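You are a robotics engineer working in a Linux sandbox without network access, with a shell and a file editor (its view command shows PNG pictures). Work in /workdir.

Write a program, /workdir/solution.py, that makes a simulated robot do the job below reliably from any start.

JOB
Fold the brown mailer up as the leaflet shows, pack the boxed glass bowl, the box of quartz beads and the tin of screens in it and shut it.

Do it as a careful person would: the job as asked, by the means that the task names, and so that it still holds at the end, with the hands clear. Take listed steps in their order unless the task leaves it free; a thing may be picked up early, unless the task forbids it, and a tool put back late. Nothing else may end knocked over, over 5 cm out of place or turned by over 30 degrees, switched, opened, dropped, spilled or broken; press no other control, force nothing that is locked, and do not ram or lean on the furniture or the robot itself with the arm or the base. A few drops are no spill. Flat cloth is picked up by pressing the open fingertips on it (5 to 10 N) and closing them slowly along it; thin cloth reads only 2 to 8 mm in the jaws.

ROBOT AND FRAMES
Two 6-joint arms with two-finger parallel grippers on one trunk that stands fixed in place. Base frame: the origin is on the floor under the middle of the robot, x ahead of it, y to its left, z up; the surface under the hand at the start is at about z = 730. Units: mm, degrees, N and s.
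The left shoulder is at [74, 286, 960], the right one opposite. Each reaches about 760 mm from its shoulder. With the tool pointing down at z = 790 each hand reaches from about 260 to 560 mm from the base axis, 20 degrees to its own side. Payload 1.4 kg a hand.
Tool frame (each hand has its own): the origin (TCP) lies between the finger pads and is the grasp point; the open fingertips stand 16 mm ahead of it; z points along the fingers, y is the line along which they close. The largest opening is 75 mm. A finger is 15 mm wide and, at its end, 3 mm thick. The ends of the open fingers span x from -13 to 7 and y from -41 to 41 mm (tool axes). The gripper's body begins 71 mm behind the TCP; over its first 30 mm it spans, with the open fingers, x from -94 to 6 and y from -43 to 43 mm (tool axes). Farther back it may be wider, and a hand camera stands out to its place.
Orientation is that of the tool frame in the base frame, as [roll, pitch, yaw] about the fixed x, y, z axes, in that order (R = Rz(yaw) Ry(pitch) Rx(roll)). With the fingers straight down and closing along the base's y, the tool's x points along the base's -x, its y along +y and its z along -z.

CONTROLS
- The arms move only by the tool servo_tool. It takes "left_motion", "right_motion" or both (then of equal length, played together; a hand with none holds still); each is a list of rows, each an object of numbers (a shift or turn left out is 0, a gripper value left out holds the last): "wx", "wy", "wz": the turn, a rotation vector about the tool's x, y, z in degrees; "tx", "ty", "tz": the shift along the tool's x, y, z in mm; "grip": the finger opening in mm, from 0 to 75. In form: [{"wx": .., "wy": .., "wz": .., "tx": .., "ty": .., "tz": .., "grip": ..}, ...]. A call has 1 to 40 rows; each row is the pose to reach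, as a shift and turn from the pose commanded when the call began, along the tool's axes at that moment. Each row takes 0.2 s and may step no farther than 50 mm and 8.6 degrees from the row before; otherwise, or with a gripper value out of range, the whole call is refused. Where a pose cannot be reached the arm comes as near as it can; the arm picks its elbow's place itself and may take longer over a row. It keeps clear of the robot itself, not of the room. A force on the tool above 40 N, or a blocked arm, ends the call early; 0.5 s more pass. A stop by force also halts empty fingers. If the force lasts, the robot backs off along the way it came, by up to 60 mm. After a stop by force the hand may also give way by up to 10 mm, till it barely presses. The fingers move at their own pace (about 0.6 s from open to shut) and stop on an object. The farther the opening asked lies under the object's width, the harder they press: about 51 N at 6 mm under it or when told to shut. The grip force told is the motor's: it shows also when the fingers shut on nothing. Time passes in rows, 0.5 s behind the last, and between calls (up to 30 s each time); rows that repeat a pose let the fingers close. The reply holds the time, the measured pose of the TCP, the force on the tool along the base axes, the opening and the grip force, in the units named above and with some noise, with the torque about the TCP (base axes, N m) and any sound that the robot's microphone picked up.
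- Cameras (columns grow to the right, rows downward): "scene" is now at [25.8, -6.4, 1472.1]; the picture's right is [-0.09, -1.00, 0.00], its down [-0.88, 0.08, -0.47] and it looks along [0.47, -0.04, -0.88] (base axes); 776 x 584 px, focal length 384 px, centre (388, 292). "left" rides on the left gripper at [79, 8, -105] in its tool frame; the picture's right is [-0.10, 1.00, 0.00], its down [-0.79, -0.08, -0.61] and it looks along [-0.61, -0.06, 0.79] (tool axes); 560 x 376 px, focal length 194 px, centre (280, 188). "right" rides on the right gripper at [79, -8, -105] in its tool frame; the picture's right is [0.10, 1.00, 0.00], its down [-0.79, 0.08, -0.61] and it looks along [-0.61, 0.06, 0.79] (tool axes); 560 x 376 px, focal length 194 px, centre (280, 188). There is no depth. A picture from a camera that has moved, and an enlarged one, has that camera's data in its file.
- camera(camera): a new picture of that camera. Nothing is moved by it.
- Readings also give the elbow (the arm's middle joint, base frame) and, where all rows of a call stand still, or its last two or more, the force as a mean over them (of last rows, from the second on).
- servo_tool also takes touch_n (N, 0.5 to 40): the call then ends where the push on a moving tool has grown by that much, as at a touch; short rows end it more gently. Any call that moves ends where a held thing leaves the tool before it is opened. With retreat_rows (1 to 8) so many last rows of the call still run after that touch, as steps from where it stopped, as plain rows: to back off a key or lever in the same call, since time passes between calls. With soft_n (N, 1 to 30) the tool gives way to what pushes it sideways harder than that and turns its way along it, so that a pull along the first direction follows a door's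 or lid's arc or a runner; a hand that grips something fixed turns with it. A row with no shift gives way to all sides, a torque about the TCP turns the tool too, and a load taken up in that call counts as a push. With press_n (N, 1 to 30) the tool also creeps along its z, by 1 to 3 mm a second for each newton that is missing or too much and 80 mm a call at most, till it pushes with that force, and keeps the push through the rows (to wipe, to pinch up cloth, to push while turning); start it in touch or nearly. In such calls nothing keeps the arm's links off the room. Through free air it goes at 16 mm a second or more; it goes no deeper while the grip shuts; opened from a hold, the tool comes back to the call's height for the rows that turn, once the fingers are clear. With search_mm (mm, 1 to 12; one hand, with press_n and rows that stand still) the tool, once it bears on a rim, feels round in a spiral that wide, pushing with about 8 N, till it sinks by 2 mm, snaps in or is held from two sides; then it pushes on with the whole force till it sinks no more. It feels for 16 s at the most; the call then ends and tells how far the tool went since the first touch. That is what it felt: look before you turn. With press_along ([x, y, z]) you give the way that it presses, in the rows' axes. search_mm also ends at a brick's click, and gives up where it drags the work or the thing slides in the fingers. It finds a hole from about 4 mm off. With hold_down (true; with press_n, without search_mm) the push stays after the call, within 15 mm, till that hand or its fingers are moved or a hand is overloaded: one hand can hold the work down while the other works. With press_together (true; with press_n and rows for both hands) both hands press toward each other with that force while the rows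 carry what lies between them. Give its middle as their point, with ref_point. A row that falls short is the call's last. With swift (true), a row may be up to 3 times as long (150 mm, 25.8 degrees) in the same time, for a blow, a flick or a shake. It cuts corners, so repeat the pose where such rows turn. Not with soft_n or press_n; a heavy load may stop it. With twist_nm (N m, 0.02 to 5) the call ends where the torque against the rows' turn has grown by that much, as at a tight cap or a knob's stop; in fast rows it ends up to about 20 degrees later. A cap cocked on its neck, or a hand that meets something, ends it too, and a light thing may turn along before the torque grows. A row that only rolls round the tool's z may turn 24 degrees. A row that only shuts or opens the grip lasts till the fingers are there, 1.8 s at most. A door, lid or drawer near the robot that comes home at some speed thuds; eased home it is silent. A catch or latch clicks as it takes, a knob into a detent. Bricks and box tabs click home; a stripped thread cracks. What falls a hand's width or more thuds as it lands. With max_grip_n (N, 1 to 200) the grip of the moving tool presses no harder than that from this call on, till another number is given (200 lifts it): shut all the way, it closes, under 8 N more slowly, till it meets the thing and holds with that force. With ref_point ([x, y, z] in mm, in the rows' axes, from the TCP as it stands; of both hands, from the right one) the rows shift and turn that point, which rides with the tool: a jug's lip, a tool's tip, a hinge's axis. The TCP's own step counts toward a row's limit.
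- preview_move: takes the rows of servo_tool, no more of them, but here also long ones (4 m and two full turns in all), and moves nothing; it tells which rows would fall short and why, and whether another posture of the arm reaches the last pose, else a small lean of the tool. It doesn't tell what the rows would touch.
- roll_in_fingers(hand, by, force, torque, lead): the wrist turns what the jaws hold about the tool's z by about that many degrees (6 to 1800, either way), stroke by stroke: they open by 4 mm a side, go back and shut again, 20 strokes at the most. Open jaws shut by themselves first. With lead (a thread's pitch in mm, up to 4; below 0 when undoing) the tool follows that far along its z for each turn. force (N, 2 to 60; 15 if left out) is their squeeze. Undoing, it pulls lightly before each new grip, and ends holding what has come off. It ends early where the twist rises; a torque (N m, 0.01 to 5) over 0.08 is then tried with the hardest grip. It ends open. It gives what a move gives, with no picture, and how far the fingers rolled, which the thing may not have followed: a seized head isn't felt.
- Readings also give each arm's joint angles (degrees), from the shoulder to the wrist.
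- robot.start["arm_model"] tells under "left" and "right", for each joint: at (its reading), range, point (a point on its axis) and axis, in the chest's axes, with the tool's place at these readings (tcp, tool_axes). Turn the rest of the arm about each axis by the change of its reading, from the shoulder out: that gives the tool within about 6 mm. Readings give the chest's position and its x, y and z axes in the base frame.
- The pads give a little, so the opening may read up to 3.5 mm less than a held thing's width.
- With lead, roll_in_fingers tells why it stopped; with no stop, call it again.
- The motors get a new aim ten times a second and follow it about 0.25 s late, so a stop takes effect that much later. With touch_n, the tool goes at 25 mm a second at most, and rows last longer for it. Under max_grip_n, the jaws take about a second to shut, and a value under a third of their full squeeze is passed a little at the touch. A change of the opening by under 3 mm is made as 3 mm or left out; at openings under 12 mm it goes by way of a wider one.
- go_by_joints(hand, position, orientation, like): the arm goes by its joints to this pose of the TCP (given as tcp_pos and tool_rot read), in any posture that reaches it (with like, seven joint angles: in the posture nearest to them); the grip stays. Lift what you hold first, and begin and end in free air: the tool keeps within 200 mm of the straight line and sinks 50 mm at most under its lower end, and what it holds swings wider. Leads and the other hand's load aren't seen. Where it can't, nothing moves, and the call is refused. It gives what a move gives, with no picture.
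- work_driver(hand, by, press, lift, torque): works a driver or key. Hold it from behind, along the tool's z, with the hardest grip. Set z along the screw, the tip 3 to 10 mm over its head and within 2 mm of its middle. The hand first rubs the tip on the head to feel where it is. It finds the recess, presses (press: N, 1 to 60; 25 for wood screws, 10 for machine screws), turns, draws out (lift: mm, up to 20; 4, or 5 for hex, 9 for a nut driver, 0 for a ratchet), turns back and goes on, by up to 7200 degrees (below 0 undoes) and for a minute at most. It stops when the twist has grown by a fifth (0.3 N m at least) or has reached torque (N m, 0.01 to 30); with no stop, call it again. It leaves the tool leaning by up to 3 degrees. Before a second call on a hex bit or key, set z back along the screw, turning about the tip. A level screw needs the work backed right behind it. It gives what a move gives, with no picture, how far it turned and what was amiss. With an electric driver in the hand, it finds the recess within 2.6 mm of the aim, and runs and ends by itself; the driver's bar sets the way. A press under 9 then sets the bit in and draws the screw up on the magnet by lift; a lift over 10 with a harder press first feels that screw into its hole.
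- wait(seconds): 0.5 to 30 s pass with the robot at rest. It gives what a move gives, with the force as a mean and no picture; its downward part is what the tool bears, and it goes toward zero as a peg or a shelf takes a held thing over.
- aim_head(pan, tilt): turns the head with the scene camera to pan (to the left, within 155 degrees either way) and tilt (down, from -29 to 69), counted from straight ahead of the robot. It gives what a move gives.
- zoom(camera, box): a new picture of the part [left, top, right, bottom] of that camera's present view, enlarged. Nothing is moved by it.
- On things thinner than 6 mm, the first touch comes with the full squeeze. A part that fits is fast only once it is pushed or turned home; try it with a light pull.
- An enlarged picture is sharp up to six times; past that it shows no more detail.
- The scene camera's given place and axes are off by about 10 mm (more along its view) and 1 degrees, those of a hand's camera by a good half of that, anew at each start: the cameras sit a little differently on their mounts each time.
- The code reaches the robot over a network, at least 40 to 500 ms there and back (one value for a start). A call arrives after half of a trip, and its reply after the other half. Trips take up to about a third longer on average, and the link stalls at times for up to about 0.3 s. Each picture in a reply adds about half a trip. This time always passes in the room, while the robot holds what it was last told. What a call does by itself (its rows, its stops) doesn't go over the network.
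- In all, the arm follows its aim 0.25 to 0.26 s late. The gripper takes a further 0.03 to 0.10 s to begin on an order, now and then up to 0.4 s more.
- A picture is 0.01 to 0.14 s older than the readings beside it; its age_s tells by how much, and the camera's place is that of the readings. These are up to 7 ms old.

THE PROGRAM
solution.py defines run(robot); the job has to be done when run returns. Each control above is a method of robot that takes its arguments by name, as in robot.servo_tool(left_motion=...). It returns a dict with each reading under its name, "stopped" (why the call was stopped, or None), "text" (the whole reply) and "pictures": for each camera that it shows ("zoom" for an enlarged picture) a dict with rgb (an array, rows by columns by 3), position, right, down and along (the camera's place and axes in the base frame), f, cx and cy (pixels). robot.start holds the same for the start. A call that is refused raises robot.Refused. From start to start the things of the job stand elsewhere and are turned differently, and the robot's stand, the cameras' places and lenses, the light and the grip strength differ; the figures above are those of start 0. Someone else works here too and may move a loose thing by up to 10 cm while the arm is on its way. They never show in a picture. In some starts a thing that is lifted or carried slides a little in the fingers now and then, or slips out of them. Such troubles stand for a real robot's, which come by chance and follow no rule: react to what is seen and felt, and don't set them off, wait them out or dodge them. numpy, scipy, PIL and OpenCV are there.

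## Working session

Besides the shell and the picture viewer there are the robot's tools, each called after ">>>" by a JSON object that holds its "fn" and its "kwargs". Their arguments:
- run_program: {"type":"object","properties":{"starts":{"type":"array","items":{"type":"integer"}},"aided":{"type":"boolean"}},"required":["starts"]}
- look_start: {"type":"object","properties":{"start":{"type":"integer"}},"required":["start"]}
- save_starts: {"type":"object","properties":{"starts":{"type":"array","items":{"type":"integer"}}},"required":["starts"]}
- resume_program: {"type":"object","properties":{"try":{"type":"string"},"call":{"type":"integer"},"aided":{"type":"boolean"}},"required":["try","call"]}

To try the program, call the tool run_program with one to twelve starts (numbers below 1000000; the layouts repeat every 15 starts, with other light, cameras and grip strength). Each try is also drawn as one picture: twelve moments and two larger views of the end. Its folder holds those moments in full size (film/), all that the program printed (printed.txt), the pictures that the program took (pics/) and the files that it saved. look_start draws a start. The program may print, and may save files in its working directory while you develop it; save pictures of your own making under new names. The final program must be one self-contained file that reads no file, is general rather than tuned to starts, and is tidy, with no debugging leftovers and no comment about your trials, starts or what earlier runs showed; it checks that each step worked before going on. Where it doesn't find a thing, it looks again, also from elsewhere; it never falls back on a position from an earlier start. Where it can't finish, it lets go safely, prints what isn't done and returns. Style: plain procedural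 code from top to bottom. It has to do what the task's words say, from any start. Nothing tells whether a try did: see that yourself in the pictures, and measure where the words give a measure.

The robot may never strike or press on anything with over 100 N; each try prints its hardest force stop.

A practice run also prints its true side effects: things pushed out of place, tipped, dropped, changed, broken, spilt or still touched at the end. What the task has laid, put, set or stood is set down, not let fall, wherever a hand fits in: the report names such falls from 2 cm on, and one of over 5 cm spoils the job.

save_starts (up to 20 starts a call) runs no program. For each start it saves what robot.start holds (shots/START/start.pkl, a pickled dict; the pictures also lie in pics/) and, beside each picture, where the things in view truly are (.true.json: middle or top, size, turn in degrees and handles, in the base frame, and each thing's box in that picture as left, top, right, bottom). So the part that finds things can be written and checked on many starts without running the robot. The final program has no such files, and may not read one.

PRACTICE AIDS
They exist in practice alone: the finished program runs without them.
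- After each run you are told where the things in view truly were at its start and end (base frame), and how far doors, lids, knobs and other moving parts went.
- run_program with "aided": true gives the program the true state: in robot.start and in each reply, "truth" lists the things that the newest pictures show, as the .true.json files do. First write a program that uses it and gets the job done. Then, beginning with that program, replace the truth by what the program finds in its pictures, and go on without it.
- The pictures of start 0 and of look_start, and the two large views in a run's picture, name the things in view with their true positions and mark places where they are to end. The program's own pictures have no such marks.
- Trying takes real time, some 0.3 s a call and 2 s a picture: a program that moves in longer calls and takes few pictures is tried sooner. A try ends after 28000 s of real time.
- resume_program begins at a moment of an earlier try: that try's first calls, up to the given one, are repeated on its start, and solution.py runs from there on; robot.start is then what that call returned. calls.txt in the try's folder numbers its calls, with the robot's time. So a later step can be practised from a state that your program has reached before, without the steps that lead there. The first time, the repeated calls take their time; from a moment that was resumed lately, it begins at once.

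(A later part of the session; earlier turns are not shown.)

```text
truly, at the start (base frame, mm): brown mailer middle [490.0, 275.0, 731.0], turned -74.0 degrees; boxed glass bowl middle [506.0, -167.0, 742.0], turned 54.0 degrees; brown mailer inside top [493.0, 276.0, 733.0], turned -74.0 degrees; box of quartz beads middle [413.0, -119.0, 739.0], turned -29.0 degrees; tin of screens middle [433.0, 16.0, 739.0], turned 64.0 degrees; brown mailer front wall middle [400.0, 249.0, 731.0], turned to 0.0 degrees (shut 90.0, open 0.0); brown mailer right front ear middle [435.0, 132.0, 731.0], turned to -0.0 degrees (shut 90.0, open 0.0); brown mailer left front ear middle [368.0, 367.0, 731.0], turned to -0.0 degrees (shut 90.0, open 0.0); brown mailer right outer wall middle [526.0, 150.0, 731.0], turned to 0.0 degrees (shut 90.0, open 0.0); brown mailer left outer wall middle [454.0, 400.0, 731.0], turned to 0.0 degrees (shut 90.0, open 0.0); brown mailer right wall top middle [535.0, 117.0, 731.0], turned to 0.0 degrees (shut 90.0, open 0.0); brown mailer left wall top middle [444.0, 433.0, 731.0], turned to 0.0 degrees (shut 90.0, open 0.0); brown mailer right inner wall middle [545.0, 84.0, 731.0], turned to 0.0 degrees (shut 90.0, open 0.0); brown mailer left inner wall middle [434.0, 466.0, 731.0], turned to 0.0 degrees (shut 90.0, open 0.0); brown mailer back wall middle [579.0, 301.0, 731.0], turned to -0.0 degrees (shut 90.0, open 0.0); brown mailer right back ear middle [612.0, 183.0, 731.0], turned to 0.0 degrees (shut 90.0, open 0.0)
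truly, at the end (base frame, mm): brown mailer middle [405.0, 16.0, 731.0], turned -90.0 degrees; brown mailer left wall top middle [406.0, 112.0, 795.0], turned to 89.2 degrees (shut 90.0, open 0.0); brown mailer right wall top middle [405.0, -79.0, 795.0], turned to 85.6 degrees (shut 90.0, open 0.0); brown mailer left outer wall middle [406.0, 115.0, 763.0], turned to 89.6 degrees (shut 90.0, open 0.0); brown mailer right outer wall middle [405.0, -82.0, 763.0], turned to 89.6 degrees (shut 90.0, open 0.0); brown mailer right front ear middle [370.0, -78.0, 762.0], turned to 89.5 degrees (shut 90.0, open 0.0); brown mailer left front ear middle [371.0, 112.0, 762.0], turned to 89.5 degrees (shut 90.0, open 0.0); brown mailer left inner wall middle [406.0, 108.0, 764.0], turned to 90.1 degrees (shut 90.0, open 0.0); brown mailer left lid wing middle [406.0, 103.0, 769.0], turned to 91.2 degrees (shut 90.0, open 0.0); brown mailer right inner wall middle [405.0, -75.0, 764.0], turned to 93.7 degrees (shut 90.0, open 0.0); brown mailer right lid wing middle [405.0, -70.0, 769.0], turned to 91.2 degrees (shut 90.0, open 0.0); brown mailer lid middle [405.0, 16.0, 792.0], turned to 91.0 degrees (shut 90.0, open 0.0); brown mailer front wall middle [343.0, 17.0, 763.0], turned to 89.2 degrees (shut 90.0, open 0.0); brown mailer tuck flap middle [346.0, 17.0, 762.0], turned to 88.6 degrees (shut 90.0, open 0.0); brown mailer back wall middle [466.0, 16.0, 763.0], turned to 91.2 degrees (shut 90.0, open 0.0); mailer leaflet middle [691.0, -168.0, 863.0], turned -87.0 degrees
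truly, parts that move: brown mailer front wall turns from 90 (shut) to 0 (open) degrees: 0 at the start, 0 to 147.5 on the way, 89.2 at the end; brown mailer right front ear turns from 90 (shut) to 0 (open) degrees: -0 at the start, -30.1 to 154.7 on the way, 89.5 at the end; brown mailer left front ear turns from 90 (shut) to 0 (open) degrees: -0 at the start, -30.1 to 147.3 on the way, 89.5 at the end; brown mailer right outer wall turns from 90 (shut) to 0 (open) degrees: 0 at the start, 0 to 90.3 on the way, 89.6 at the end; brown mailer left outer wall turns from 90 (shut) to 0 (open) degrees: 0 at the start, 0 to 90.1 on the way, 89.6 at the end; brown mailer right wall top turns from 90 (shut) to 0 (open) degrees: 0 at the start, -0.5 to 98.6 on the way, 85.6 at the end; brown mailer left wall top turns from 90 (shut) to 0 (open) degrees: 0 at the start, -0.4 to 99.1 on the way, 89.2 at the end; brown mailer right inner wall turns from 90 (shut) to 0 (open) degrees: 0 at the start, -0.4 to 110.5 on the way, 93.7 at the end
The mailer is folded, packed and shut.

start 48: the program ran to its end; ended at 1213 s after 503 calls; force stops 1, the hardest at 40 N; side effects: none; picture: runs/091_start48/film.png
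truly, at the start (base frame, mm): brown mailer middle [480.0, 261.0, 731.0], turned -92.0 degrees; boxed glass bowl middle [568.0, -59.0, 742.0], turned 50.0 degrees; brown mailer inside top [484.0, 261.0, 733.0], turned -92.0 degrees; box of quartz beads middle [457.0, -166.0, 739.0], turned 57.0 degrees; tin of screens middle [415.0, -41.0, 739.0], turned 77.0 degrees; brown mailer front wall middle [388.0, 264.0, 731.0], turned to 0.0 degrees (shut 90.0, open 0.0); brown mailer right front ear middle [385.0, 142.0, 731.0], turned to -0.0 degrees (shut 90.0, open 0.0); brown mailer left front ear middle [393.0, 386.0, 731.0], turned to -0.0 degrees (shut 90.0, open 0.0); brown mailer right outer wall middle [476.0, 131.0, 731.0], turned to 0.0 degrees (shut 90.0, open 0.0); brown mailer right wall top middle [475.0, 96.0, 731.0], turned to 0.0 degrees (shut 90.0, open 0.0); brown mailer left outer wall middle [485.0, 391.0, 731.0], turned to 0.0 degrees (shut 90.0, open 0.0); brown mailer right inner wall middle [474.0, 62.0, 731.0], turned to 0.0 degrees (shut 90.0, open 0.0); brown mailer left wall top middle [486.0, 426.0, 731.0], turned to 0.0 degrees (shut 90.0, open 0.0); brown mailer back wall middle [573.0, 258.0, 731.0], turned to -0.0 degrees (shut 90.0, open 0.0); brown mailer right back ear middle [568.0, 136.0, 731.0], turned to 0.0 degrees (shut 90.0, open 0.0); brown mailer left inner wall middle [487.0, 460.0, 731.0], turned to 0.0 degrees (shut 90.0, open 0.0)
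truly, at the end (base frame, mm): brown mailer middle [420.0, 12.0, 731.0], turned -88.0 degrees; brown mailer left wall top middle [417.0, 107.0, 795.0], turned to 90.1 degrees (shut 90.0, open 0.0); brown mailer right wall top middle [424.0, -83.0, 795.0], turned to 86.5 degrees (shut 90.0, open 0.0); brown mailer left outer wall middle [417.0, 110.0, 763.0], turned to 89.6 degrees (shut 90.0, open 0.0); brown mailer right outer wall middle [424.0, -87.0, 763.0], turned to 89.6 degrees (shut 90.0, open 0.0); brown mailer right front ear middle [390.0, -85.0, 762.0], turned to 89.5 degrees (shut 90.0, open 0.0); brown mailer left front ear middle [383.0, 106.0, 762.0], turned to 89.5 degrees (shut 90.0, open 0.0); brown mailer left lid wing middle [418.0, 98.0, 769.0], turned to 90.9 degrees (shut 90.0, open 0.0); brown mailer left inner wall middle [417.0, 103.0, 763.0], turned to 89.3 degrees (shut 90.0, open 0.0); brown mailer right inner wall middle [424.0, -80.0, 764.0], turned to 92.9 degrees (shut 90.0, open 0.0); brown mailer right lid wing middle [424.0, -75.0, 769.0], turned to 90.5 degrees (shut 90.0, open 0.0); brown mailer lid middle [421.0, 12.0, 792.0], turned to 91.0 degrees (shut 90.0, open 0.0); brown mailer front wall middle [359.0, 10.0, 763.0], turned to 89.2 degrees (shut 90.0, open 0.0); brown mailer tuck flap middle [362.0, 10.0, 762.0], turned to 88.6 degrees (shut 90.0, open 0.0); brown mailer back wall middle [481.0, 14.0, 763.0], turned to 91.2 degrees (shut 90.0, open 0.0); mailer leaflet middle [767.0, -126.0, 863.0], turned -88.0 degrees
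truly, parts that move: brown mailer front wall turns from 90 (shut) to 0 (open) degrees: 0 at the start, 0 to 147.8 on the way, 89.2 at the end; brown mailer right front ear turns from 90 (shut) to 0 (open) degrees: -0 at the start, -31.7 to 149 on the way, 89.5 at the end; brown mailer left front ear turns from 90 (shut) to 0 (open) degrees: -0 at the start, -31.7 to 148.1 on the way, 89.5 at the end; brown mailer right outer wall turns from 90 (shut) to 0 (open) degrees: 0 at the start, 0 to 90.3 on the way, 89.6 at the end; brown mailer right wall top turns from 90 (shut) to 0 (open) degrees: 0 at the start, -0.2 to 98.4 on the way, 86.5 at the end; brown mailer left outer wall turns from 90 (shut) to 0 (open) degrees: 0 at the start, 0 to 90.3 on the way, 89.6 at the end; brown mailer right inner wall turns from 90 (shut) to 0 (open) degrees: 0 at the start, -0.1 to 110 on the way, 92.9 at the end; brown mailer left wall top turns from 90 (shut) to 0 (open) degrees: 0 at the start, -1.6 to 99.4 on the way, 90.1 at the end
While trying to slide the blank within reach: the arm was stopped: stopped in row 19 (left hand): the force on the tool passed its limit at 40 N (the readings are from after the stop); the commanded pose is now the measured one
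While trying to pack the box of quartz beads: the right hand missed the box of quartz beads
The mailer is folded, packed and shut.

start 49: the program ran to its end; ended at 978 s after 387 calls; force stops 2, the hardest at 49 N; side effects: none; picture: runs/091_start49/film.png
truly, at the start (base frame, mm): brown mailer middle [440.0, 262.0, 731.0], turned -30.0 degrees; boxed glass bowl middle [525.0, -84.0, 742.0], turned 131.0 degrees; brown mailer inside top [442.0, 265.0, 733.0], turned -30.0 degrees; box of quartz beads middle [339.0, 0.0, 739.0], turned 45.0 degrees; tin of screens middle [424.0, -84.0, 739.0], turned -62.0 degrees; brown mailer left front ear middle [288.0, 244.0, 731.0], turned to -0.0 degrees (shut 90.0, open 0.0); brown mailer left outer wall middle [327.0, 327.0, 731.0], turned to 0.0 degrees (shut 90.0, open 0.0); brown mailer left wall top middle [297.0, 345.0, 731.0], turned to 0.0 degrees (shut 90.0, open 0.0); brown mailer front wall middle [393.0, 182.0, 731.0], turned to 0.0 degrees (shut 90.0, open 0.0); brown mailer left inner wall middle [267.0, 362.0, 731.0], turned to 0.0 degrees (shut 90.0, open 0.0); brown mailer left back ear middle [380.0, 403.0, 731.0], turned to 0.0 degrees (shut 90.0, open 0.0); brown mailer back wall middle [486.0, 342.0, 731.0], turned to 0.0 degrees (shut 90.0, open 0.0); brown mailer right front ear middle [499.0, 121.0, 731.0], turned to -0.0 degrees (shut 90.0, open 0.0); brown mailer right outer wall middle [552.0, 196.0, 731.0], turned to 0.0 degrees (shut 90.0, open 0.0); brown mailer left lid wing middle [438.0, 478.0, 731.0], turned to 0.0 degrees (shut 90.0, open 0.0); brown mailer right wall top middle [582.0, 179.0, 731.0], turned to 0.0 degrees (shut 90.0, open 0.0)
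truly, at the end (base frame, mm): brown mailer middle [404.0, 134.0, 731.0], turned -84.0 degrees; boxed glass bowl middle [521.0, -264.0, 742.0], turned 179.0 degrees; brown mailer inside top [408.0, 134.0, 733.0], turned -84.0 degrees; box of quartz beads middle [399.0, -262.0, 739.0], turned -1.0 degrees; tin of screens middle [320.0, -291.0, 739.0], turned -156.0 degrees; brown mailer left inner wall middle [384.0, 329.0, 755.0], turned to -0.0 degrees (shut 90.0, open 0.0); brown mailer right wall top middle [418.0, -2.0, 784.0], turned to 52.4 degrees (shut 90.0, open 0.0); brown mailer right inner wall middle [415.0, 28.0, 796.0], turned to 59.1 degrees (shut 90.0, open 0.0); brown mailer left wall top middle [388.0, 296.0, 747.0], turned to 0.3 degrees (shut 90.0, open 0.0); brown mailer left lid wing middle [484.0, 253.0, 852.0], turned to 0.5 degrees (shut 90.0, open 0.0); brown mailer right lid wing middle [507.0, 33.0, 852.0], turned to -0.0 degrees (shut 90.0, open 0.0); brown mailer right outer wall middle [416.0, 16.0, 756.0], turned to 51.3 degrees (shut 90.0, open 0.0); brown mailer left front ear middle [359.0, 227.0, 763.0], turned to 85.9 degrees (shut 90.0, open 0.0); brown mailer left outer wall middle [391.0, 262.0, 739.0], turned to 13.1 degrees (shut 90.0, open 0.0); brown mailer right front ear middle [378.0, 36.0, 763.0], turned to 90.4 degrees (shut 90.0, open 0.0); brown mailer left back ear middle [437.0, 236.0, 768.0], turned to 82.3 degrees (shut 90.0, open 0.0)
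truly, parts that move: brown mailer left front ear turns from 90 (shut) to 0 (open) degrees: -0 at the start, -24.1 to 148 on the way, 85.9 at the end; brown mailer left outer wall turns from 90 (shut) to 0 (open) degrees: 0 at the start, 0 to 36 on the way, 13.1 at the end; brown mailer left wall top turns from 90 (shut) to 0 (open) degrees: 0 at the start, 0 to 0.4 on the way, 0.3 at the end; brown mailer front wall turns from 90 (shut) to 0 (open) degrees: 0 at the start, 0 to 145.1 on the way, 86.8 at the end; brown mailer left inner wall turns from 90 (shut) to 0 (open) degrees: 0 at the start, 0 to 0 on the way, -0 at the end; brown mailer left back ear turns from 90 (shut) to 0 (open) degrees: 0 at the start, 0 to 142 on the way, 82.3 at the end; brown mailer back wall turns from 90 (shut) to 0 (open) degrees: 0 at the start, 0 to 132.8 on the way, 75.4 at the end; brown mailer right front ear turns from 90 (shut) to 0 (open) degrees: -0 at the start, -24.1 to 153.1 on the way, 90.4 at the end
While trying to lock the right side wall: the arm was stopped: stopped in row 7 (right hand): the force on the tool passed its limit at 40 N (the readings are from after the stop); the commanded pose is now the measured one
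While trying to lock the right side wall: the arm was stopped: stopped in row 10 (right hand): the force on the tool passed its limit at 49 N (the readings are from after the stop); the commanded pose is now the measured one
Not done: could not lock the right side wall, nor do what follows it.

start 50: the program ran to its end; ended at 1081 s after 441 calls; force stops 0; side effects: none; picture: runs/091_start50/film.png
truly, at the start (base frame, mm): brown mailer middle [382.0, 27.0, 731.0], turned -74.0 degrees; boxed glass bowl middle [311.0, -266.0, 742.0], turned 35.0 degrees; brown mailer inside top [386.0, 28.0, 733.0], turned -74.0 degrees; box of quartz beads middle [475.0, -309.0, 739.0], turned -127.0 degrees; tin of screens middle [547.0, -216.0, 739.0], turned 41.0 degrees; brown mailer front wall middle [293.0, 1.0, 731.0], turned to 0.0 degrees (shut 90.0, open 0.0); brown mailer left front ear middle [259.0, 119.0, 731.0], turned to -0.0 degrees (shut 90.0, open 0.0); brown mailer left outer wall middle [345.0, 152.0, 731.0], turned to 0.0 degrees (shut 90.0, open 0.0); brown mailer right front ear middle [328.0, -116.0, 731.0], turned to -0.0 degrees (shut 90.0, open 0.0); brown mailer left wall top middle [335.0, 185.0, 731.0], turned to 0.0 degrees (shut 90.0, open 0.0); brown mailer left inner wall middle [325.0, 218.0, 731.0], turned to 0.0 degrees (shut 90.0, open 0.0); brown mailer right outer wall middle [419.0, -97.0, 731.0], turned to 0.0 degrees (shut 90.0, open 0.0); brown mailer back wall middle [471.0, 54.0, 731.0], turned to -0.0 degrees (shut 90.0, open 0.0); brown mailer left back ear middle [435.0, 171.0, 731.0], turned to 0.0 degrees (shut 90.0, open 0.0); brown mailer right wall top middle [428.0, -131.0, 731.0], turned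 to 0.0 degrees (shut 90.0, open 0.0); brown mailer right inner wall middle [438.0, -164.0, 731.0], turned to 0.0 degrees (shut 90.0, open 0.0)
truly, at the end (base frame, mm): brown mailer middle [413.0, 16.0, 731.0], turned -89.0 degrees; brown mailer left wall top middle [411.0, 111.0, 795.0], turned to 89.5 degrees (shut 90.0, open 0.0); brown mailer right wall top middle [415.0, -79.0, 795.0], turned to 87.2 degrees (shut 90.0, open 0.0); brown mailer left outer wall middle [411.0, 114.0, 763.0], turned to 89.6 degrees (shut 90.0, open 0.0); brown mailer right outer wall middle [415.0, -83.0, 763.0], turned to 89.6 degrees (shut 90.0, open 0.0); brown mailer right front ear middle [380.0, -80.0, 762.0], turned to 89.5 degrees (shut 90.0, open 0.0); brown mailer left front ear middle [377.0, 110.0, 762.0], turned to 89.5 degrees (shut 90.0, open 0.0); brown mailer left lid wing middle [412.0, 102.0, 769.0], turned to 91.0 degrees (shut 90.0, open 0.0); brown mailer left inner wall middle [412.0, 107.0, 764.0], turned to 89.9 degrees (shut 90.0, open 0.0); brown mailer right inner wall middle [415.0, -76.0, 764.0], turned to 92.1 degrees (shut 90.0, open 0.0); brown mailer right lid wing middle [415.0, -71.0, 769.0], turned to 91.2 degrees (shut 90.0, open 0.0); brown mailer lid middle [413.0, 16.0, 792.0], turned to 91.0 degrees (shut 90.0, open 0.0); brown mailer front wall middle [351.0, 15.0, 763.0], turned to 89.2 degrees (shut 90.0, open 0.0); brown mailer tuck flap middle [354.0, 15.0, 762.0], turned to 88.6 degrees (shut 90.0, open 0.0); brown mailer back wall middle [474.0, 17.0, 763.0], turned to 91.2 degrees (shut 90.0, open 0.0); mailer leaflet middle [699.0, -335.0, 863.0], turned -90.0 degrees
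truly, parts that move: brown mailer front wall turns from 90 (shut) to 0 (open) degrees: 0 at the start, 0 to 147.2 on the way, 89.2 at the end; brown mailer left front ear turns from 90 (shut) to 0 (open) degrees: -0 at the start, -28.7 to 148.8 on the way, 89.5 at the end; brown mailer left outer wall turns from 90 (shut) to 0 (open) degrees: 0 at the start, 0 to 89.9 on the way, 89.6 at the end; brown mailer right front ear turns from 90 (shut) to 0 (open) degrees: -0 at the start, -28.7 to 149.1 on the way, 89.5 at the end; brown mailer left wall top turns from 90 (shut) to 0 (open) degrees: 0 at the start, -0.6 to 98.9 on the way, 89.5 at the end; brown mailer left inner wall turns from 90 (shut) to 0 (open) degrees: 0 at the start, -0.5 to 109.2 on the way, 89.9 at the end; brown mailer right outer wall turns from 90 (shut) to 0 (open) degrees: 0 at the start, 0 to 90.3 on the way, 89.6 at the end; brown mailer back wall turns from 90 (shut) to 0 (open) degrees: -0 at the start, -0 to 132.2 on the way, 91.2 at the end
The mailer is folded, packed and shut.

start 54: the program ran to its end; ended at 1172 s after 475 calls; force stops 0; side effects: none; picture: runs/091_start54/film.png
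truly, at the start (base frame, mm): brown mailer middle [451.0, 237.0, 731.0], turned -93.0 degrees; boxed glass bowl middle [376.0, -42.0, 742.0], turned -32.0 degrees; brown mailer inside top [455.0, 237.0, 733.0], turned -93.0 degrees; box of quartz beads middle [403.0, -247.0, 739.0], turned -117.0 degrees; tin of screens middle [445.0, -167.0, 739.0], turned -58.0 degrees; brown mailer right front ear middle [353.0, 119.0, 731.0], turned to -0.0 degrees (shut 90.0, open 0.0); brown mailer front wall middle [358.0, 241.0, 731.0], turned to 0.0 degrees (shut 90.0, open 0.0); brown mailer right outer wall middle [445.0, 107.0, 731.0], turned to 0.0 degrees (shut 90.0, open 0.0); brown mailer right wall top middle [443.0, 72.0, 731.0], turned to 0.0 degrees (shut 90.0, open 0.0); brown mailer right inner wall middle [442.0, 38.0, 731.0], turned to 0.0 degrees (shut 90.0, open 0.0); brown mailer left front ear middle [365.0, 363.0, 731.0], turned to -0.0 degrees (shut 90.0, open 0.0); brown mailer right back ear middle [537.0, 110.0, 731.0], turned to 0.0 degrees (shut 90.0, open 0.0); brown mailer back wall middle [544.0, 233.0, 731.0], turned to -0.0 degrees (shut 90.0, open 0.0); brown mailer left outer wall middle [457.0, 367.0, 731.0], turned to 0.0 degrees (shut 90.0, open 0.0); brown mailer left wall top middle [458.0, 401.0, 731.0], turned to 0.0 degrees (shut 90.0, open 0.0); brown mailer left back ear middle [548.0, 355.0, 731.0], turned to 0.0 degrees (shut 90.0, open 0.0)
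truly, at the end (base frame, mm): brown mailer middle [391.0, 9.0, 731.0], turned -90.0 degrees; brown mailer right wall top middle [391.0, -87.0, 795.0], turned to 87.0 degrees (shut 90.0, open 0.0); brown mailer left wall top middle [391.0, 104.0, 795.0], turned to 89.5 degrees (shut 90.0, open 0.0); brown mailer right outer wall middle [391.0, -90.0, 763.0], turned to 89.6 degrees (shut 90.0, open 0.0); brown mailer right front ear middle [357.0, -86.0, 762.0], turned to 89.5 degrees (shut 90.0, open 0.0); brown mailer left outer wall middle [391.0, 107.0, 763.0], turned to 89.6 degrees (shut 90.0, open 0.0); brown mailer right inner wall middle [391.0, -83.0, 764.0], turned to 92.4 degrees (shut 90.0, open 0.0); brown mailer right lid wing middle [392.0, -78.0, 769.0], turned to 91.2 degrees (shut 90.0, open 0.0); brown mailer left inner wall middle [391.0, 100.0, 764.0], turned to 89.9 degrees (shut 90.0, open 0.0); brown mailer left lid wing middle [391.0, 95.0, 769.0], turned to 91.0 degrees (shut 90.0, open 0.0); brown mailer lid middle [392.0, 9.0, 792.0], turned to 91.2 degrees (shut 90.0, open 0.0); brown mailer front wall middle [329.0, 9.0, 763.0], turned to 89.3 degrees (shut 90.0, open 0.0); brown mailer tuck flap middle [332.0, 9.0, 762.0], turned to 88.4 degrees (shut 90.0, open 0.0); brown mailer back wall middle [452.0, 9.0, 763.0], turned to 91.1 degrees (shut 90.0, open 0.0); mailer leaflet middle [672.0, -179.0, 863.0], turned -87.0 degrees
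truly, parts that move: brown mailer right front ear turns from 90 (shut) to 0 (open) degrees: -0 at the start, -49 to 150.9 on the way, 89.5 at the end; brown mailer front wall turns from 90 (shut) to 0 (open) degrees: 0 at the start, 0 to 152.1 on the way, 89.3 at the end; brown mailer right outer wall turns from 90 (shut) to 0 (open) degrees: 0 at the start, 0 to 90.3 on the way, 89.6 at the end; brown mailer right wall top turns from 90 (shut) to 0 (open) degrees: 0 at the start, -0.2 to 99 on the way, 87 at the end; brown mailer right inner wall turns from 90 (shut) to 0 (open) degrees: 0 at the start, 0 to 106.6 on the way, 92.4 at the end; brown mailer left front ear turns from 90 (shut) to 0 (open) degrees: -0 at the start, -49 to 149.7 on the way, 89.5 at the end; brown mailer right back ear turns from 90 (shut) to 0 (open) degrees: 0 at the start, 0 to 137.7 on the way, 89.6 at the end; brown mailer back wall turns from 90 (shut) to 0 (open) degrees: -0 at the start, -0 to 132.5 on the way, 91.1 at the end
The mailer is folded, packed and shut.

start 58: the program ran to its end; ended at 1105 s after 460 calls; force stops 0; side effects: none; picture: runs/091_start58/film.png
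truly, at the start (base frame, mm): brown mailer middle [365.0, 124.0, 731.0], turned -69.0 degrees; boxed glass bowl middle [283.0, -119.0, 742.0], turned -23.0 degrees; brown mailer inside top [369.0, 126.0, 733.0], turned -69.0 degrees; box of quartz beads middle [338.0, -326.0, 739.0], turned 47.0 degrees; tin of screens middle [439.0, -198.0, 739.0], turned -64.0 degrees; brown mailer front wall middle [278.0, 92.0, 731.0], turned to 0.0 degrees (shut 90.0, open 0.0); brown mailer left front ear middle [236.0, 207.0, 731.0], turned to -0.0 degrees (shut 90.0, open 0.0); brown mailer right front ear middle [322.0, -23.0, 731.0], turned to -0.0 degrees (shut 90.0, open 0.0); brown mailer left outer wall middle [320.0, 246.0, 731.0], turned to 0.0 degrees (shut 90.0, open 0.0); brown mailer right outer wall middle [411.0, 2.0, 731.0], turned to 0.0 degrees (shut 90.0, open 0.0); brown mailer right inner wall middle [435.0, -62.0, 731.0], turned to 0.0 degrees (shut 90.0, open 0.0); brown mailer right wall top middle [423.0, -30.0, 731.0], turned to 0.0 degrees (shut 90.0, open 0.0); brown mailer left wall top middle [307.0, 279.0, 731.0], turned to 0.0 degrees (shut 90.0, open 0.0); brown mailer back wall middle [452.0, 157.0, 731.0], turned to -0.0 degrees (shut 90.0, open 0.0); brown mailer left inner wall middle [295.0, 311.0, 731.0], turned to 0.0 degrees (shut 90.0, open 0.0); brown mailer left back ear middle [408.0, 271.0, 731.0], turned to 0.0 degrees (shut 90.0, open 0.0)
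truly, at the end (base frame, mm): brown mailer middle [400.0, 17.0, 731.0], turned -88.0 degrees; brown mailer left wall top middle [396.0, 112.0, 795.0], turned to 89.4 degrees (shut 90.0, open 0.0); brown mailer right wall top middle [404.0, -78.0, 795.0], turned to 86.3 degrees (shut 90.0, open 0.0); brown mailer left outer wall middle [396.0, 115.0, 763.0], turned to 89.6 degrees (shut 90.0, open 0.0); brown mailer left front ear middle [362.0, 111.0, 762.0], turned to 89.5 degrees (shut 90.0, open 0.0); brown mailer left lid wing middle [397.0, 104.0, 769.0], turned to 89.6 degrees (shut 90.0, open 0.0); brown mailer right outer wall middle [404.0, -81.0, 763.0], turned to 89.6 degrees (shut 90.0, open 0.0); brown mailer left inner wall middle [396.0, 108.0, 764.0], turned to 90.0 degrees (shut 90.0, open 0.0); brown mailer right front ear middle [370.0, -79.0, 762.0], turned to 89.5 degrees (shut 90.0, open 0.0); brown mailer right inner wall middle [404.0, -74.0, 764.0], turned to 93.1 degrees (shut 90.0, open 0.0); brown mailer right lid wing middle [404.0, -69.0, 769.0], turned to 91.1 degrees (shut 90.0, open 0.0); brown mailer lid middle [400.0, 17.0, 792.0], turned to 91.0 degrees (shut 90.0, open 0.0); brown mailer front wall middle [338.0, 14.0, 763.0], turned to 89.2 degrees (shut 90.0, open 0.0); brown mailer tuck flap middle [341.0, 15.0, 762.0], turned to 88.6 degrees (shut 90.0, open 0.0); mailer leaflet middle [649.0, -285.0, 863.0], turned -90.0 degrees; brown mailer back wall middle [461.0, 20.0, 763.0], turned to 91.2 degrees (shut 90.0, open 0.0)
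truly, parts that move: brown mailer front wall turns from 90 (shut) to 0 (open) degrees: 0 at the start, 0 to 138.9 on the way, 89.2 at the end; brown mailer left front ear turns from 90 (shut) to 0 (open) degrees: -0 at the start, -8.4 to 149.8 on the way, 89.5 at the end; brown mailer right front ear turns from 90 (shut) to 0 (open) degrees: -0 at the start, -8.4 to 148.8 on the way, 89.5 at the end; brown mailer left outer wall turns from 90 (shut) to 0 (open) degrees: 0 at the start, 0 to 90.2 on the way, 89.6 at the end; brown mailer right outer wall turns from 90 (shut) to 0 (open) degrees: 0 at the start, -0.1 to 90.3 on the way, 89.6 at the end; brown mailer right inner wall turns from 90 (shut) to 0 (open) degrees: 0 at the start, -0.1 to 109.1 on the way, 93.1 at the end; brown mailer right wall top turns from 90 (shut) to 0 (open) degrees: 0 at the start, -0.1 to 97.5 on the way, 86.3 at the end; brown mailer left wall top turns from 90 (shut) to 0 (open) degrees: 0 at the start, 0 to 99.1 on the way, 89.4 at the end
The mailer is folded, packed and shut.

start 59: the program ran to its end; ended at 1192 s after 436 calls; force stops 0; side effects: none; picture: runs/091_start59/film.png
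truly, at the start (base frame, mm): brown mailer middle [391.0, 125.0, 731.0], turned -61.0 degrees; boxed glass bowl middle [454.0, -334.0, 742.0], turned -8.0 degrees; brown mailer inside top [395.0, 127.0, 733.0], turned -61.0 degrees; box of quartz beads middle [314.0, -306.0, 739.0], turned -76.0 degrees; tin of screens middle [415.0, -196.0, 739.0], turned 163.0 degrees; brown mailer front wall middle [310.0, 80.0, 731.0], turned to 0.0 degrees (shut 90.0, open 0.0); brown mailer left front ear middle [251.0, 188.0, 731.0], turned to -0.0 degrees (shut 90.0, open 0.0); brown mailer right front ear middle [371.0, -26.0, 731.0], turned to -0.0 degrees (shut 90.0, open 0.0); brown mailer left outer wall middle [328.0, 239.0, 731.0], turned to 0.0 degrees (shut 90.0, open 0.0); brown mailer left wall top middle [311.0, 269.0, 731.0], turned to 0.0 degrees (shut 90.0, open 0.0); mailer leaflet middle [639.0, -242.0, 863.0], turned -98.0 degrees; brown mailer right outer wall middle [455.0, 12.0, 731.0], turned to 0.0 degrees (shut 90.0, open 0.0); brown mailer left inner wall middle [294.0, 299.0, 731.0], turned to 0.0 degrees (shut 90.0, open 0.0); brown mailer right wall top middle [472.0, -18.0, 731.0], turned to 0.0 degrees (shut 90.0, open 0.0); brown mailer back wall middle [473.0, 171.0, 731.0], turned to -0.0 degrees (shut 90.0, open 0.0); brown mailer right inner wall middle [488.0, -48.0, 731.0], turned to 0.0 degrees (shut 90.0, open 0.0)
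truly, at the end (base frame, mm): brown mailer middle [402.0, 16.0, 731.0], turned -87.0 degrees; brown mailer left wall top middle [398.0, 112.0, 795.0], turned to 88.6 degrees (shut 90.0, open 0.0); brown mailer right wall top middle [407.0, -79.0, 795.0], turned to 86.6 degrees (shut 90.0, open 0.0); brown mailer left outer wall middle [398.0, 115.0, 763.0], turned to 89.6 degrees (shut 90.0, open 0.0); brown mailer right outer wall middle [407.0, -82.0, 763.0], turned to 89.6 degrees (shut 90.0, open 0.0); brown mailer right front ear middle [372.0, -80.0, 762.0], turned to 89.5 degrees (shut 90.0, open 0.0); brown mailer left front ear middle [364.0, 110.0, 762.0], turned to 89.5 degrees (shut 90.0, open 0.0); brown mailer left inner wall middle [398.0, 108.0, 764.0], turned to 90.7 degrees (shut 90.0, open 0.0); brown mailer left lid wing middle [399.0, 103.0, 769.0], turned to 91.1 degrees (shut 90.0, open 0.0); brown mailer right inner wall middle [407.0, -75.0, 764.0], turned to 92.7 degrees (shut 90.0, open 0.0); brown mailer right lid wing middle [406.0, -70.0, 769.0], turned to 91.1 degrees (shut 90.0, open 0.0); brown mailer lid middle [403.0, 16.0, 792.0], turned to 91.0 degrees (shut 90.0, open 0.0); mailer leaflet middle [639.0, -242.0, 863.0], turned -98.0 degrees; brown mailer front wall middle [340.0, 14.0, 763.0], turned to 89.2 degrees (shut 90.0, open 0.0); brown mailer tuck flap middle [343.0, 14.0, 762.0], turned to 88.6 degrees (shut 90.0, open 0.0); brown mailer back wall middle [463.0, 19.0, 763.0], turned to 91.2 degrees (shut 90.0, open 0.0)
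truly, parts that move: brown mailer front wall turns from 90 (shut) to 0 (open) degrees: 0 at the start, 0 to 146 on the way, 89.2 at the end; brown mailer left front ear turns from 90 (shut) to 0 (open) degrees: -0 at the start, -26.9 to 148.6 on the way, 89.5 at the end; brown mailer right front ear turns from 90 (shut) to 0 (open) degrees: -0 at the start, -26.9 to 149.8 on the way, 89.5 at the end; brown mailer left outer wall turns from 90 (shut) to 0 (open) degrees: 0 at the start, 0 to 90.3 on the way, 89.6 at the end; brown mailer left wall top turns from 90 (shut) to 0 (open) degrees: 0 at the start, -0.8 to 99.4 on the way, 88.6 at the end; brown mailer right outer wall turns from 90 (shut) to 0 (open) degrees: 0 at the start, -0.1 to 90.4 on the way, 89.6 at the end; brown mailer left inner wall turns from 90 (shut) to 0 (open) degrees: 0 at the start, -0.7 to 105.3 on the way, 90.7 at the end; brown mailer right wall top turns from 90 (shut) to 0 (open) degrees: 0 at the start, 0 to 98.6 on the way, 86.6 at the end
The mailer is folded, packed and shut.
```

```bash
cd /workdir
ls runs/091_start49/pics | grep png | tail -14 | tr '\n' ' '; sed -n '300,390p' runs/091_start49/calls.txt | awk '{printf "%s:%s:%s ",$1,$2,substr($4,1,2)}'
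```

```text
200_right.png 203_right.png 207_right.png 251_zoom.png 257_zoom.png 273_zoom.png 290_zoom.png 311_zoom.png 333_zoom.png 351_zoom.png 369_zoom.png 399_zoom.png 420_zoom.png 441_zoom.png 300:762.8:se 301:765.6:se 302:765.8:zo 303:770.2:se 304:771.5:se 305:773.5:se 306:775.9:se 307:777.2:se 308:778.7:se 309:784.4:se 310:790.1:wa 311:792.3:se 312:794.5:se 313:795.4:se 314:796.6:se 315:799.1:se 316:800.4:se 317:802.7:se 318:806.0:se 319:806.1:zo 320:809.7:se 321:811.0:se 322:813.0:se 323:818.2:se 324:819.5:se 325:822.3:se 326:824.0:se 327:826.0:se 328:826.9:se 329:828.6:se 330:832.8:se 331:835.3:se 332:843.4:se 333:851.0:se 334:853.5:se 335:855.2:se 336:857.1:se 337:858.5:se 338:859.8:se 339:863.1:se 340:864.2:se 341:867.9:se 342:869.8:se 343:871.7:se 344:873.0:se 345:878.1:se 346:880.6:se 347:880.7:zo 348:885.1:se 349:886.4:se 350:888.5:se 351:893.6:se 352:895.1:se 353:897.4:se 354:899.1:se 355:901.1:se 356:902.0:se 357:903.7:se 358:907.0:se 359:910.1:se 360:912.1:se 361:914.8:se 362:918.1:se 363:923.5:se 364:924.3:go 365:927.8:se 366:928.7:go 367:928.9:zo 368:934.1:se 369:935.4:se 370:937.5:se 371:942.6:se 372:944.1:se 373:946.4:se 374:948.0:se 375:950.2:se 376:951.1:se 377:952.7:se 378:956.1:se 379:959.2:se 380:961.8:se 381:964.5:se 382:967.0:se 383:972.3:se 384:973.4:go 385:976.7:se 386:977.6:go 387:977.7:zo 
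```

View /workdir/runs/091_start49/film.png

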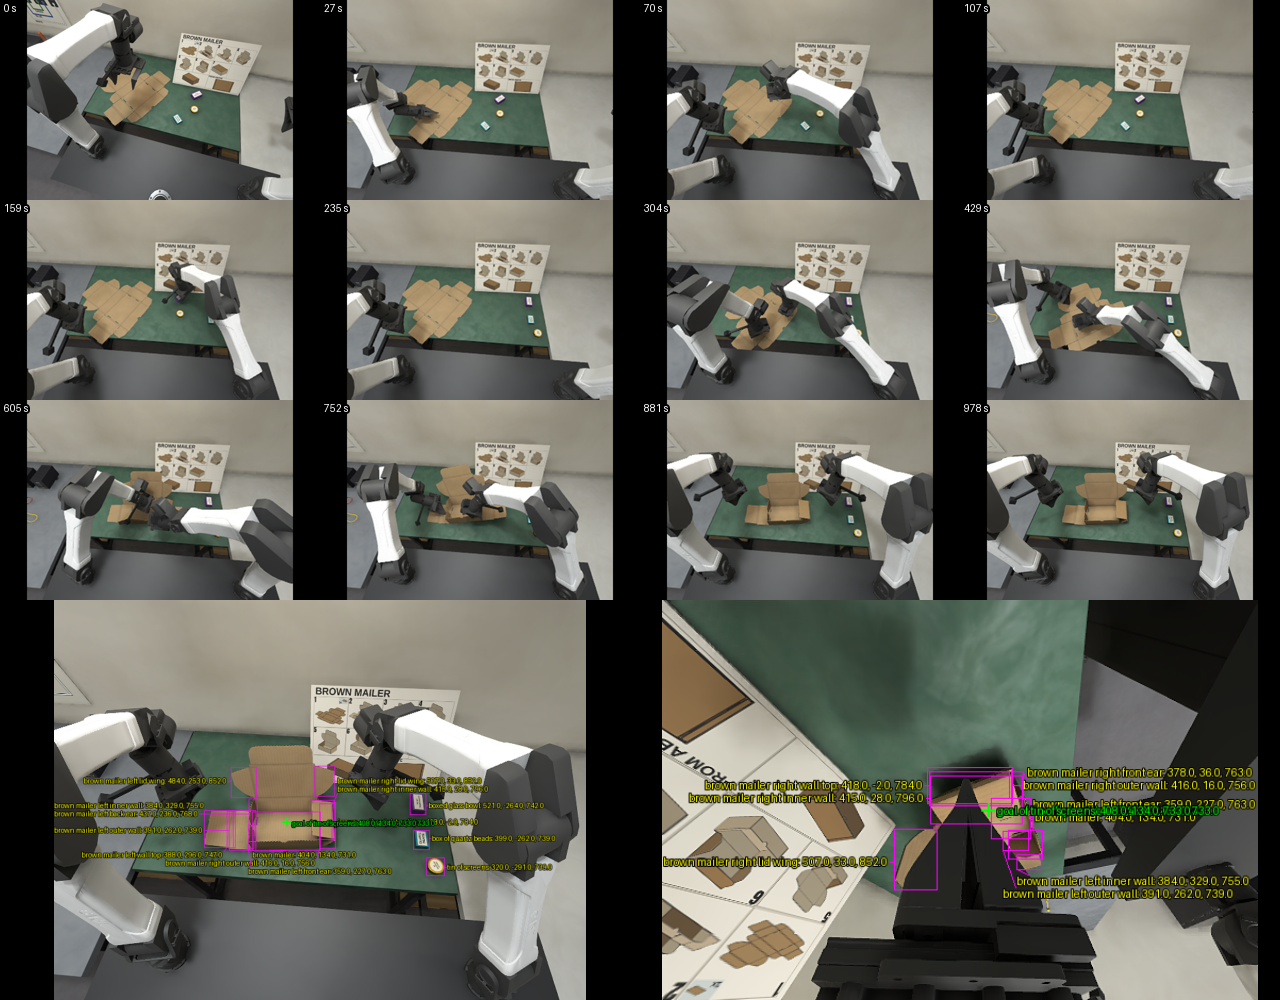

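```bash
cd /workdir; python3 - <<'E'
import cv2,numpy as np
ims=[cv2.resize(cv2.imread(f'/workdir/runs/091_start49/pics/{n}_zoom.png'),(600,452),interpolation=cv2.INTER_AREA) for n in (369,399,420,441)]
cv2.imwrite('/tmp/a.png',np.vstack([np.hstack(ims[:2]),np.hstack(ims[2:])]))
E
```

```text
(no output)
```

View /tmp/a.png

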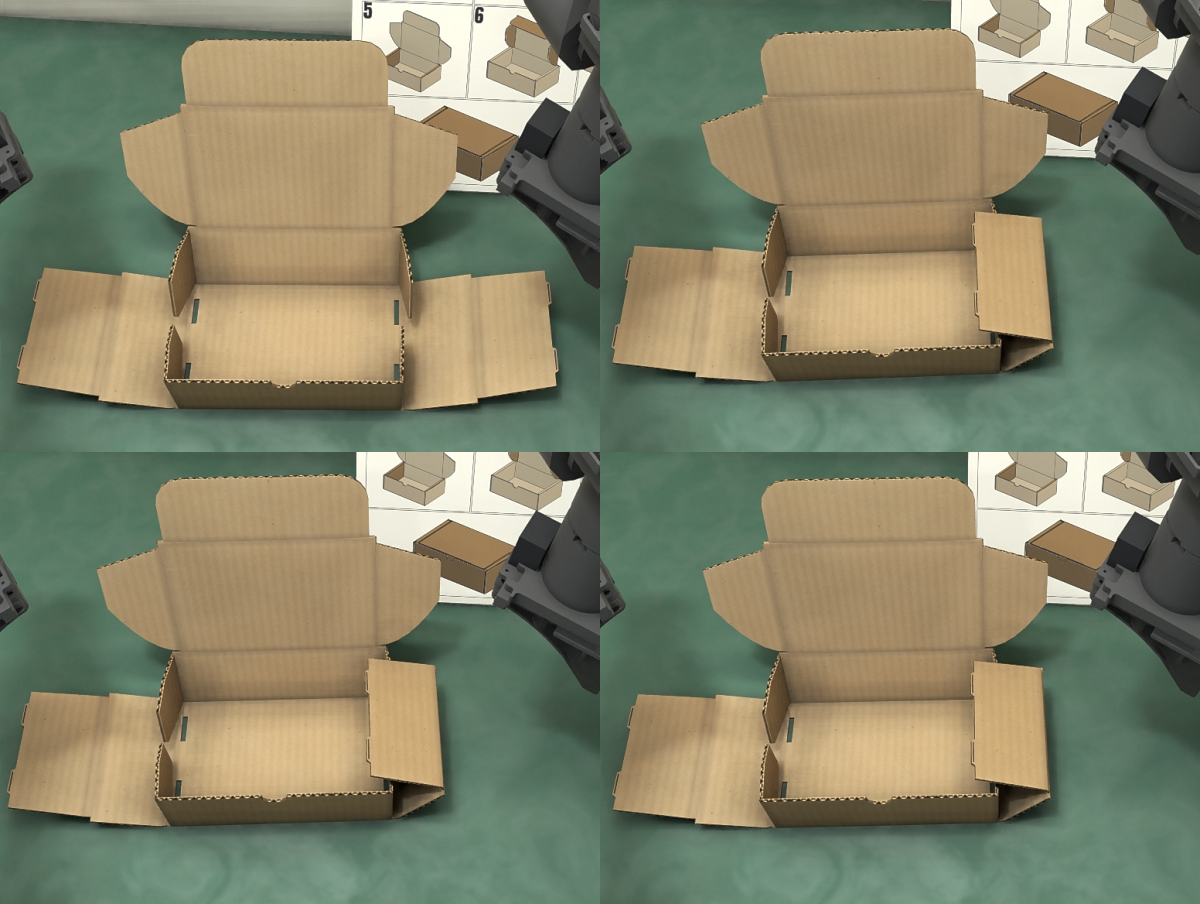

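```bash
cd /workdir; for s in 30 32 34 36 43 44; do echo "-- $s"; sed -n '/STEP.*lock the right/,/STEP.*lock the left/p' runs/090_start$s/log.txt | grep "side_wall:15\(25\|3[3-8]\|47\)\|heard" | sed -E 's/^[0-9]+ [a-z_]+:([0-9]+) r \[[^]]*\]/\1/; s/ +/ /g; s/\[ /[/g' | cut -c1-95; done; cat src/95_exp.py
```

```text
-- 30
1525 e [3 2 5] F [1 0 4] w31.9 Ri=48 Rt=99 Ro=90 
1533 e [1 5 0] F [4 1 1] w17.1 Ri=80 Rt=85 
1533 e [1 5 0] F [-1 -2 0] w16.2 Ri=88 Rt=80 
1533 e [0 2 0] F [0 0 1] w8.4 Ri=111 Rt=69 
1536 e [0 1 0] F [-1 0 1] w9.0 
1537 e [-1 1 8] F [-2 -1 12] w9.3 Ri=102 Rt=78 
 ! 311 heard: click, click
1538 e [-1 0 1] F [1 0 1] w30.2 Ri=99 Rt=80 
1547 e [-6 -1 -5] F [-1 0 24] w0.0 Ri=92 Rt=88 
-- 32
1525 e [3 4 3] F [1 0 4] w31.9 Ro=89 tuck=-2 Rt=98 Ri=50 box[410 120 5] 
1533 e [1 1 -1] F [-1 -1 0] w8.8 front=87 Rt=71 Ri=109 box[409 120 5] 
1536 e [1 1 -1] F [-1 -1 0] w8.8 
1537 e [1 1 7] F [-1 -1 11] w8.8 
1538 e [1 0 0] F [-4 -3 1] w29.8 Rt=74 Ri=105 
 ! 314 heard: click, click
1547 e [-5 0 -5] F [1 2 23] w0.0 Rt=87 Ri=92 
-- 34
1525 e [2 4 4] F [1 2 4] w32.4 Ro=90 Rfe=90 Rt=99 Ri=48 box[402 120 1] 
1533 e [-1 2 -1] F [1 1 0] w8.6 Rt=76 Ri=105 box[400 121 1] 
1536 e [-1 2 -1] F [-4 -3 0] w9.2 
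 ! 349 heard: click, click
1537 e [-1 2 5] F [-1 -1 9] w9.6 Rt=81 Ri=100 
1538 e [-2 0 -2] F [2 3 -1] w30.4 
1547 e [-6 -2 -6] F [0 2 25] w0.0 Rt=88 Ri=92 
-- 36
1525 e [3 4 4] F [2 1 4] w32.2 Ri=50 Rt=98 Ro=89 front=87 box[396 121 2] 
1533 e [-1 4 -1] F [4 3 0] w8.6 Ri=111 Rt=69 box[394 122 1] 
1536 e [-1 3 -1] F [-2 -2 -1] w9.1 
1537 e [-1 2 6] F [-1 -1 10] w9.1 Ri=106 Rt=74 
1538 e [-2 1 1] F [-1 -1 2] w30.2 Ri=104 
 ! 278 heard: click, click
1547 e [-5 -2 -5] F [0 1 24] w0.0 Ri=91 Rt=88 
-- 43
1525 e [3 3 3] F [0 2 3] w29.8 Rfe=92 Ri=52 Rt=99 Ro=90 Rw=-2 box[405 119 4] 
1533 e [0 1 -1] F [-2 -1 -3] w8.7 Rfe=90 Ri=106 Rt=74 lid=5 box[403 119 4] 
1536 e [0 1 -1] F [0 1 -2] w9.4 
1537 e [-1 1 6] F [-3 -3 11] w9.4 Ri=102 Rt=79 
 ! 282 heard: click, click
1538 e [-1 0 1] F [-3 -3 2] w30.3 Ri=99 front=88 
1547 e [-5 -2 -5] F [0 2 25] w0.0 Ri=91 Rt=88 
-- 44
1525 e [3 5 5] F [0 0 5] w32.2 Ro=90 Rt=99 Ri=48 
1533 e [0 2 -1] F [-1 -1 -2] w8.4 front=87 lid=6 Rt=74 Ri=106 box[401 121 1] 
1536 e [0 1 0] F [-3 -3 -2] w9.1 
 ! 271 heard: click, click
1537 e [-1 1 5] F [-1 -2 9] w9.4 Rt=80 Ri=100 
1538 e [-2 0 0] F [2 2 1] w30.4 
1547 e [-5 -2 -4] F [-1 0 25] w0.0 lid=4 Rt=88 Ri=91 
D.help=False
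```

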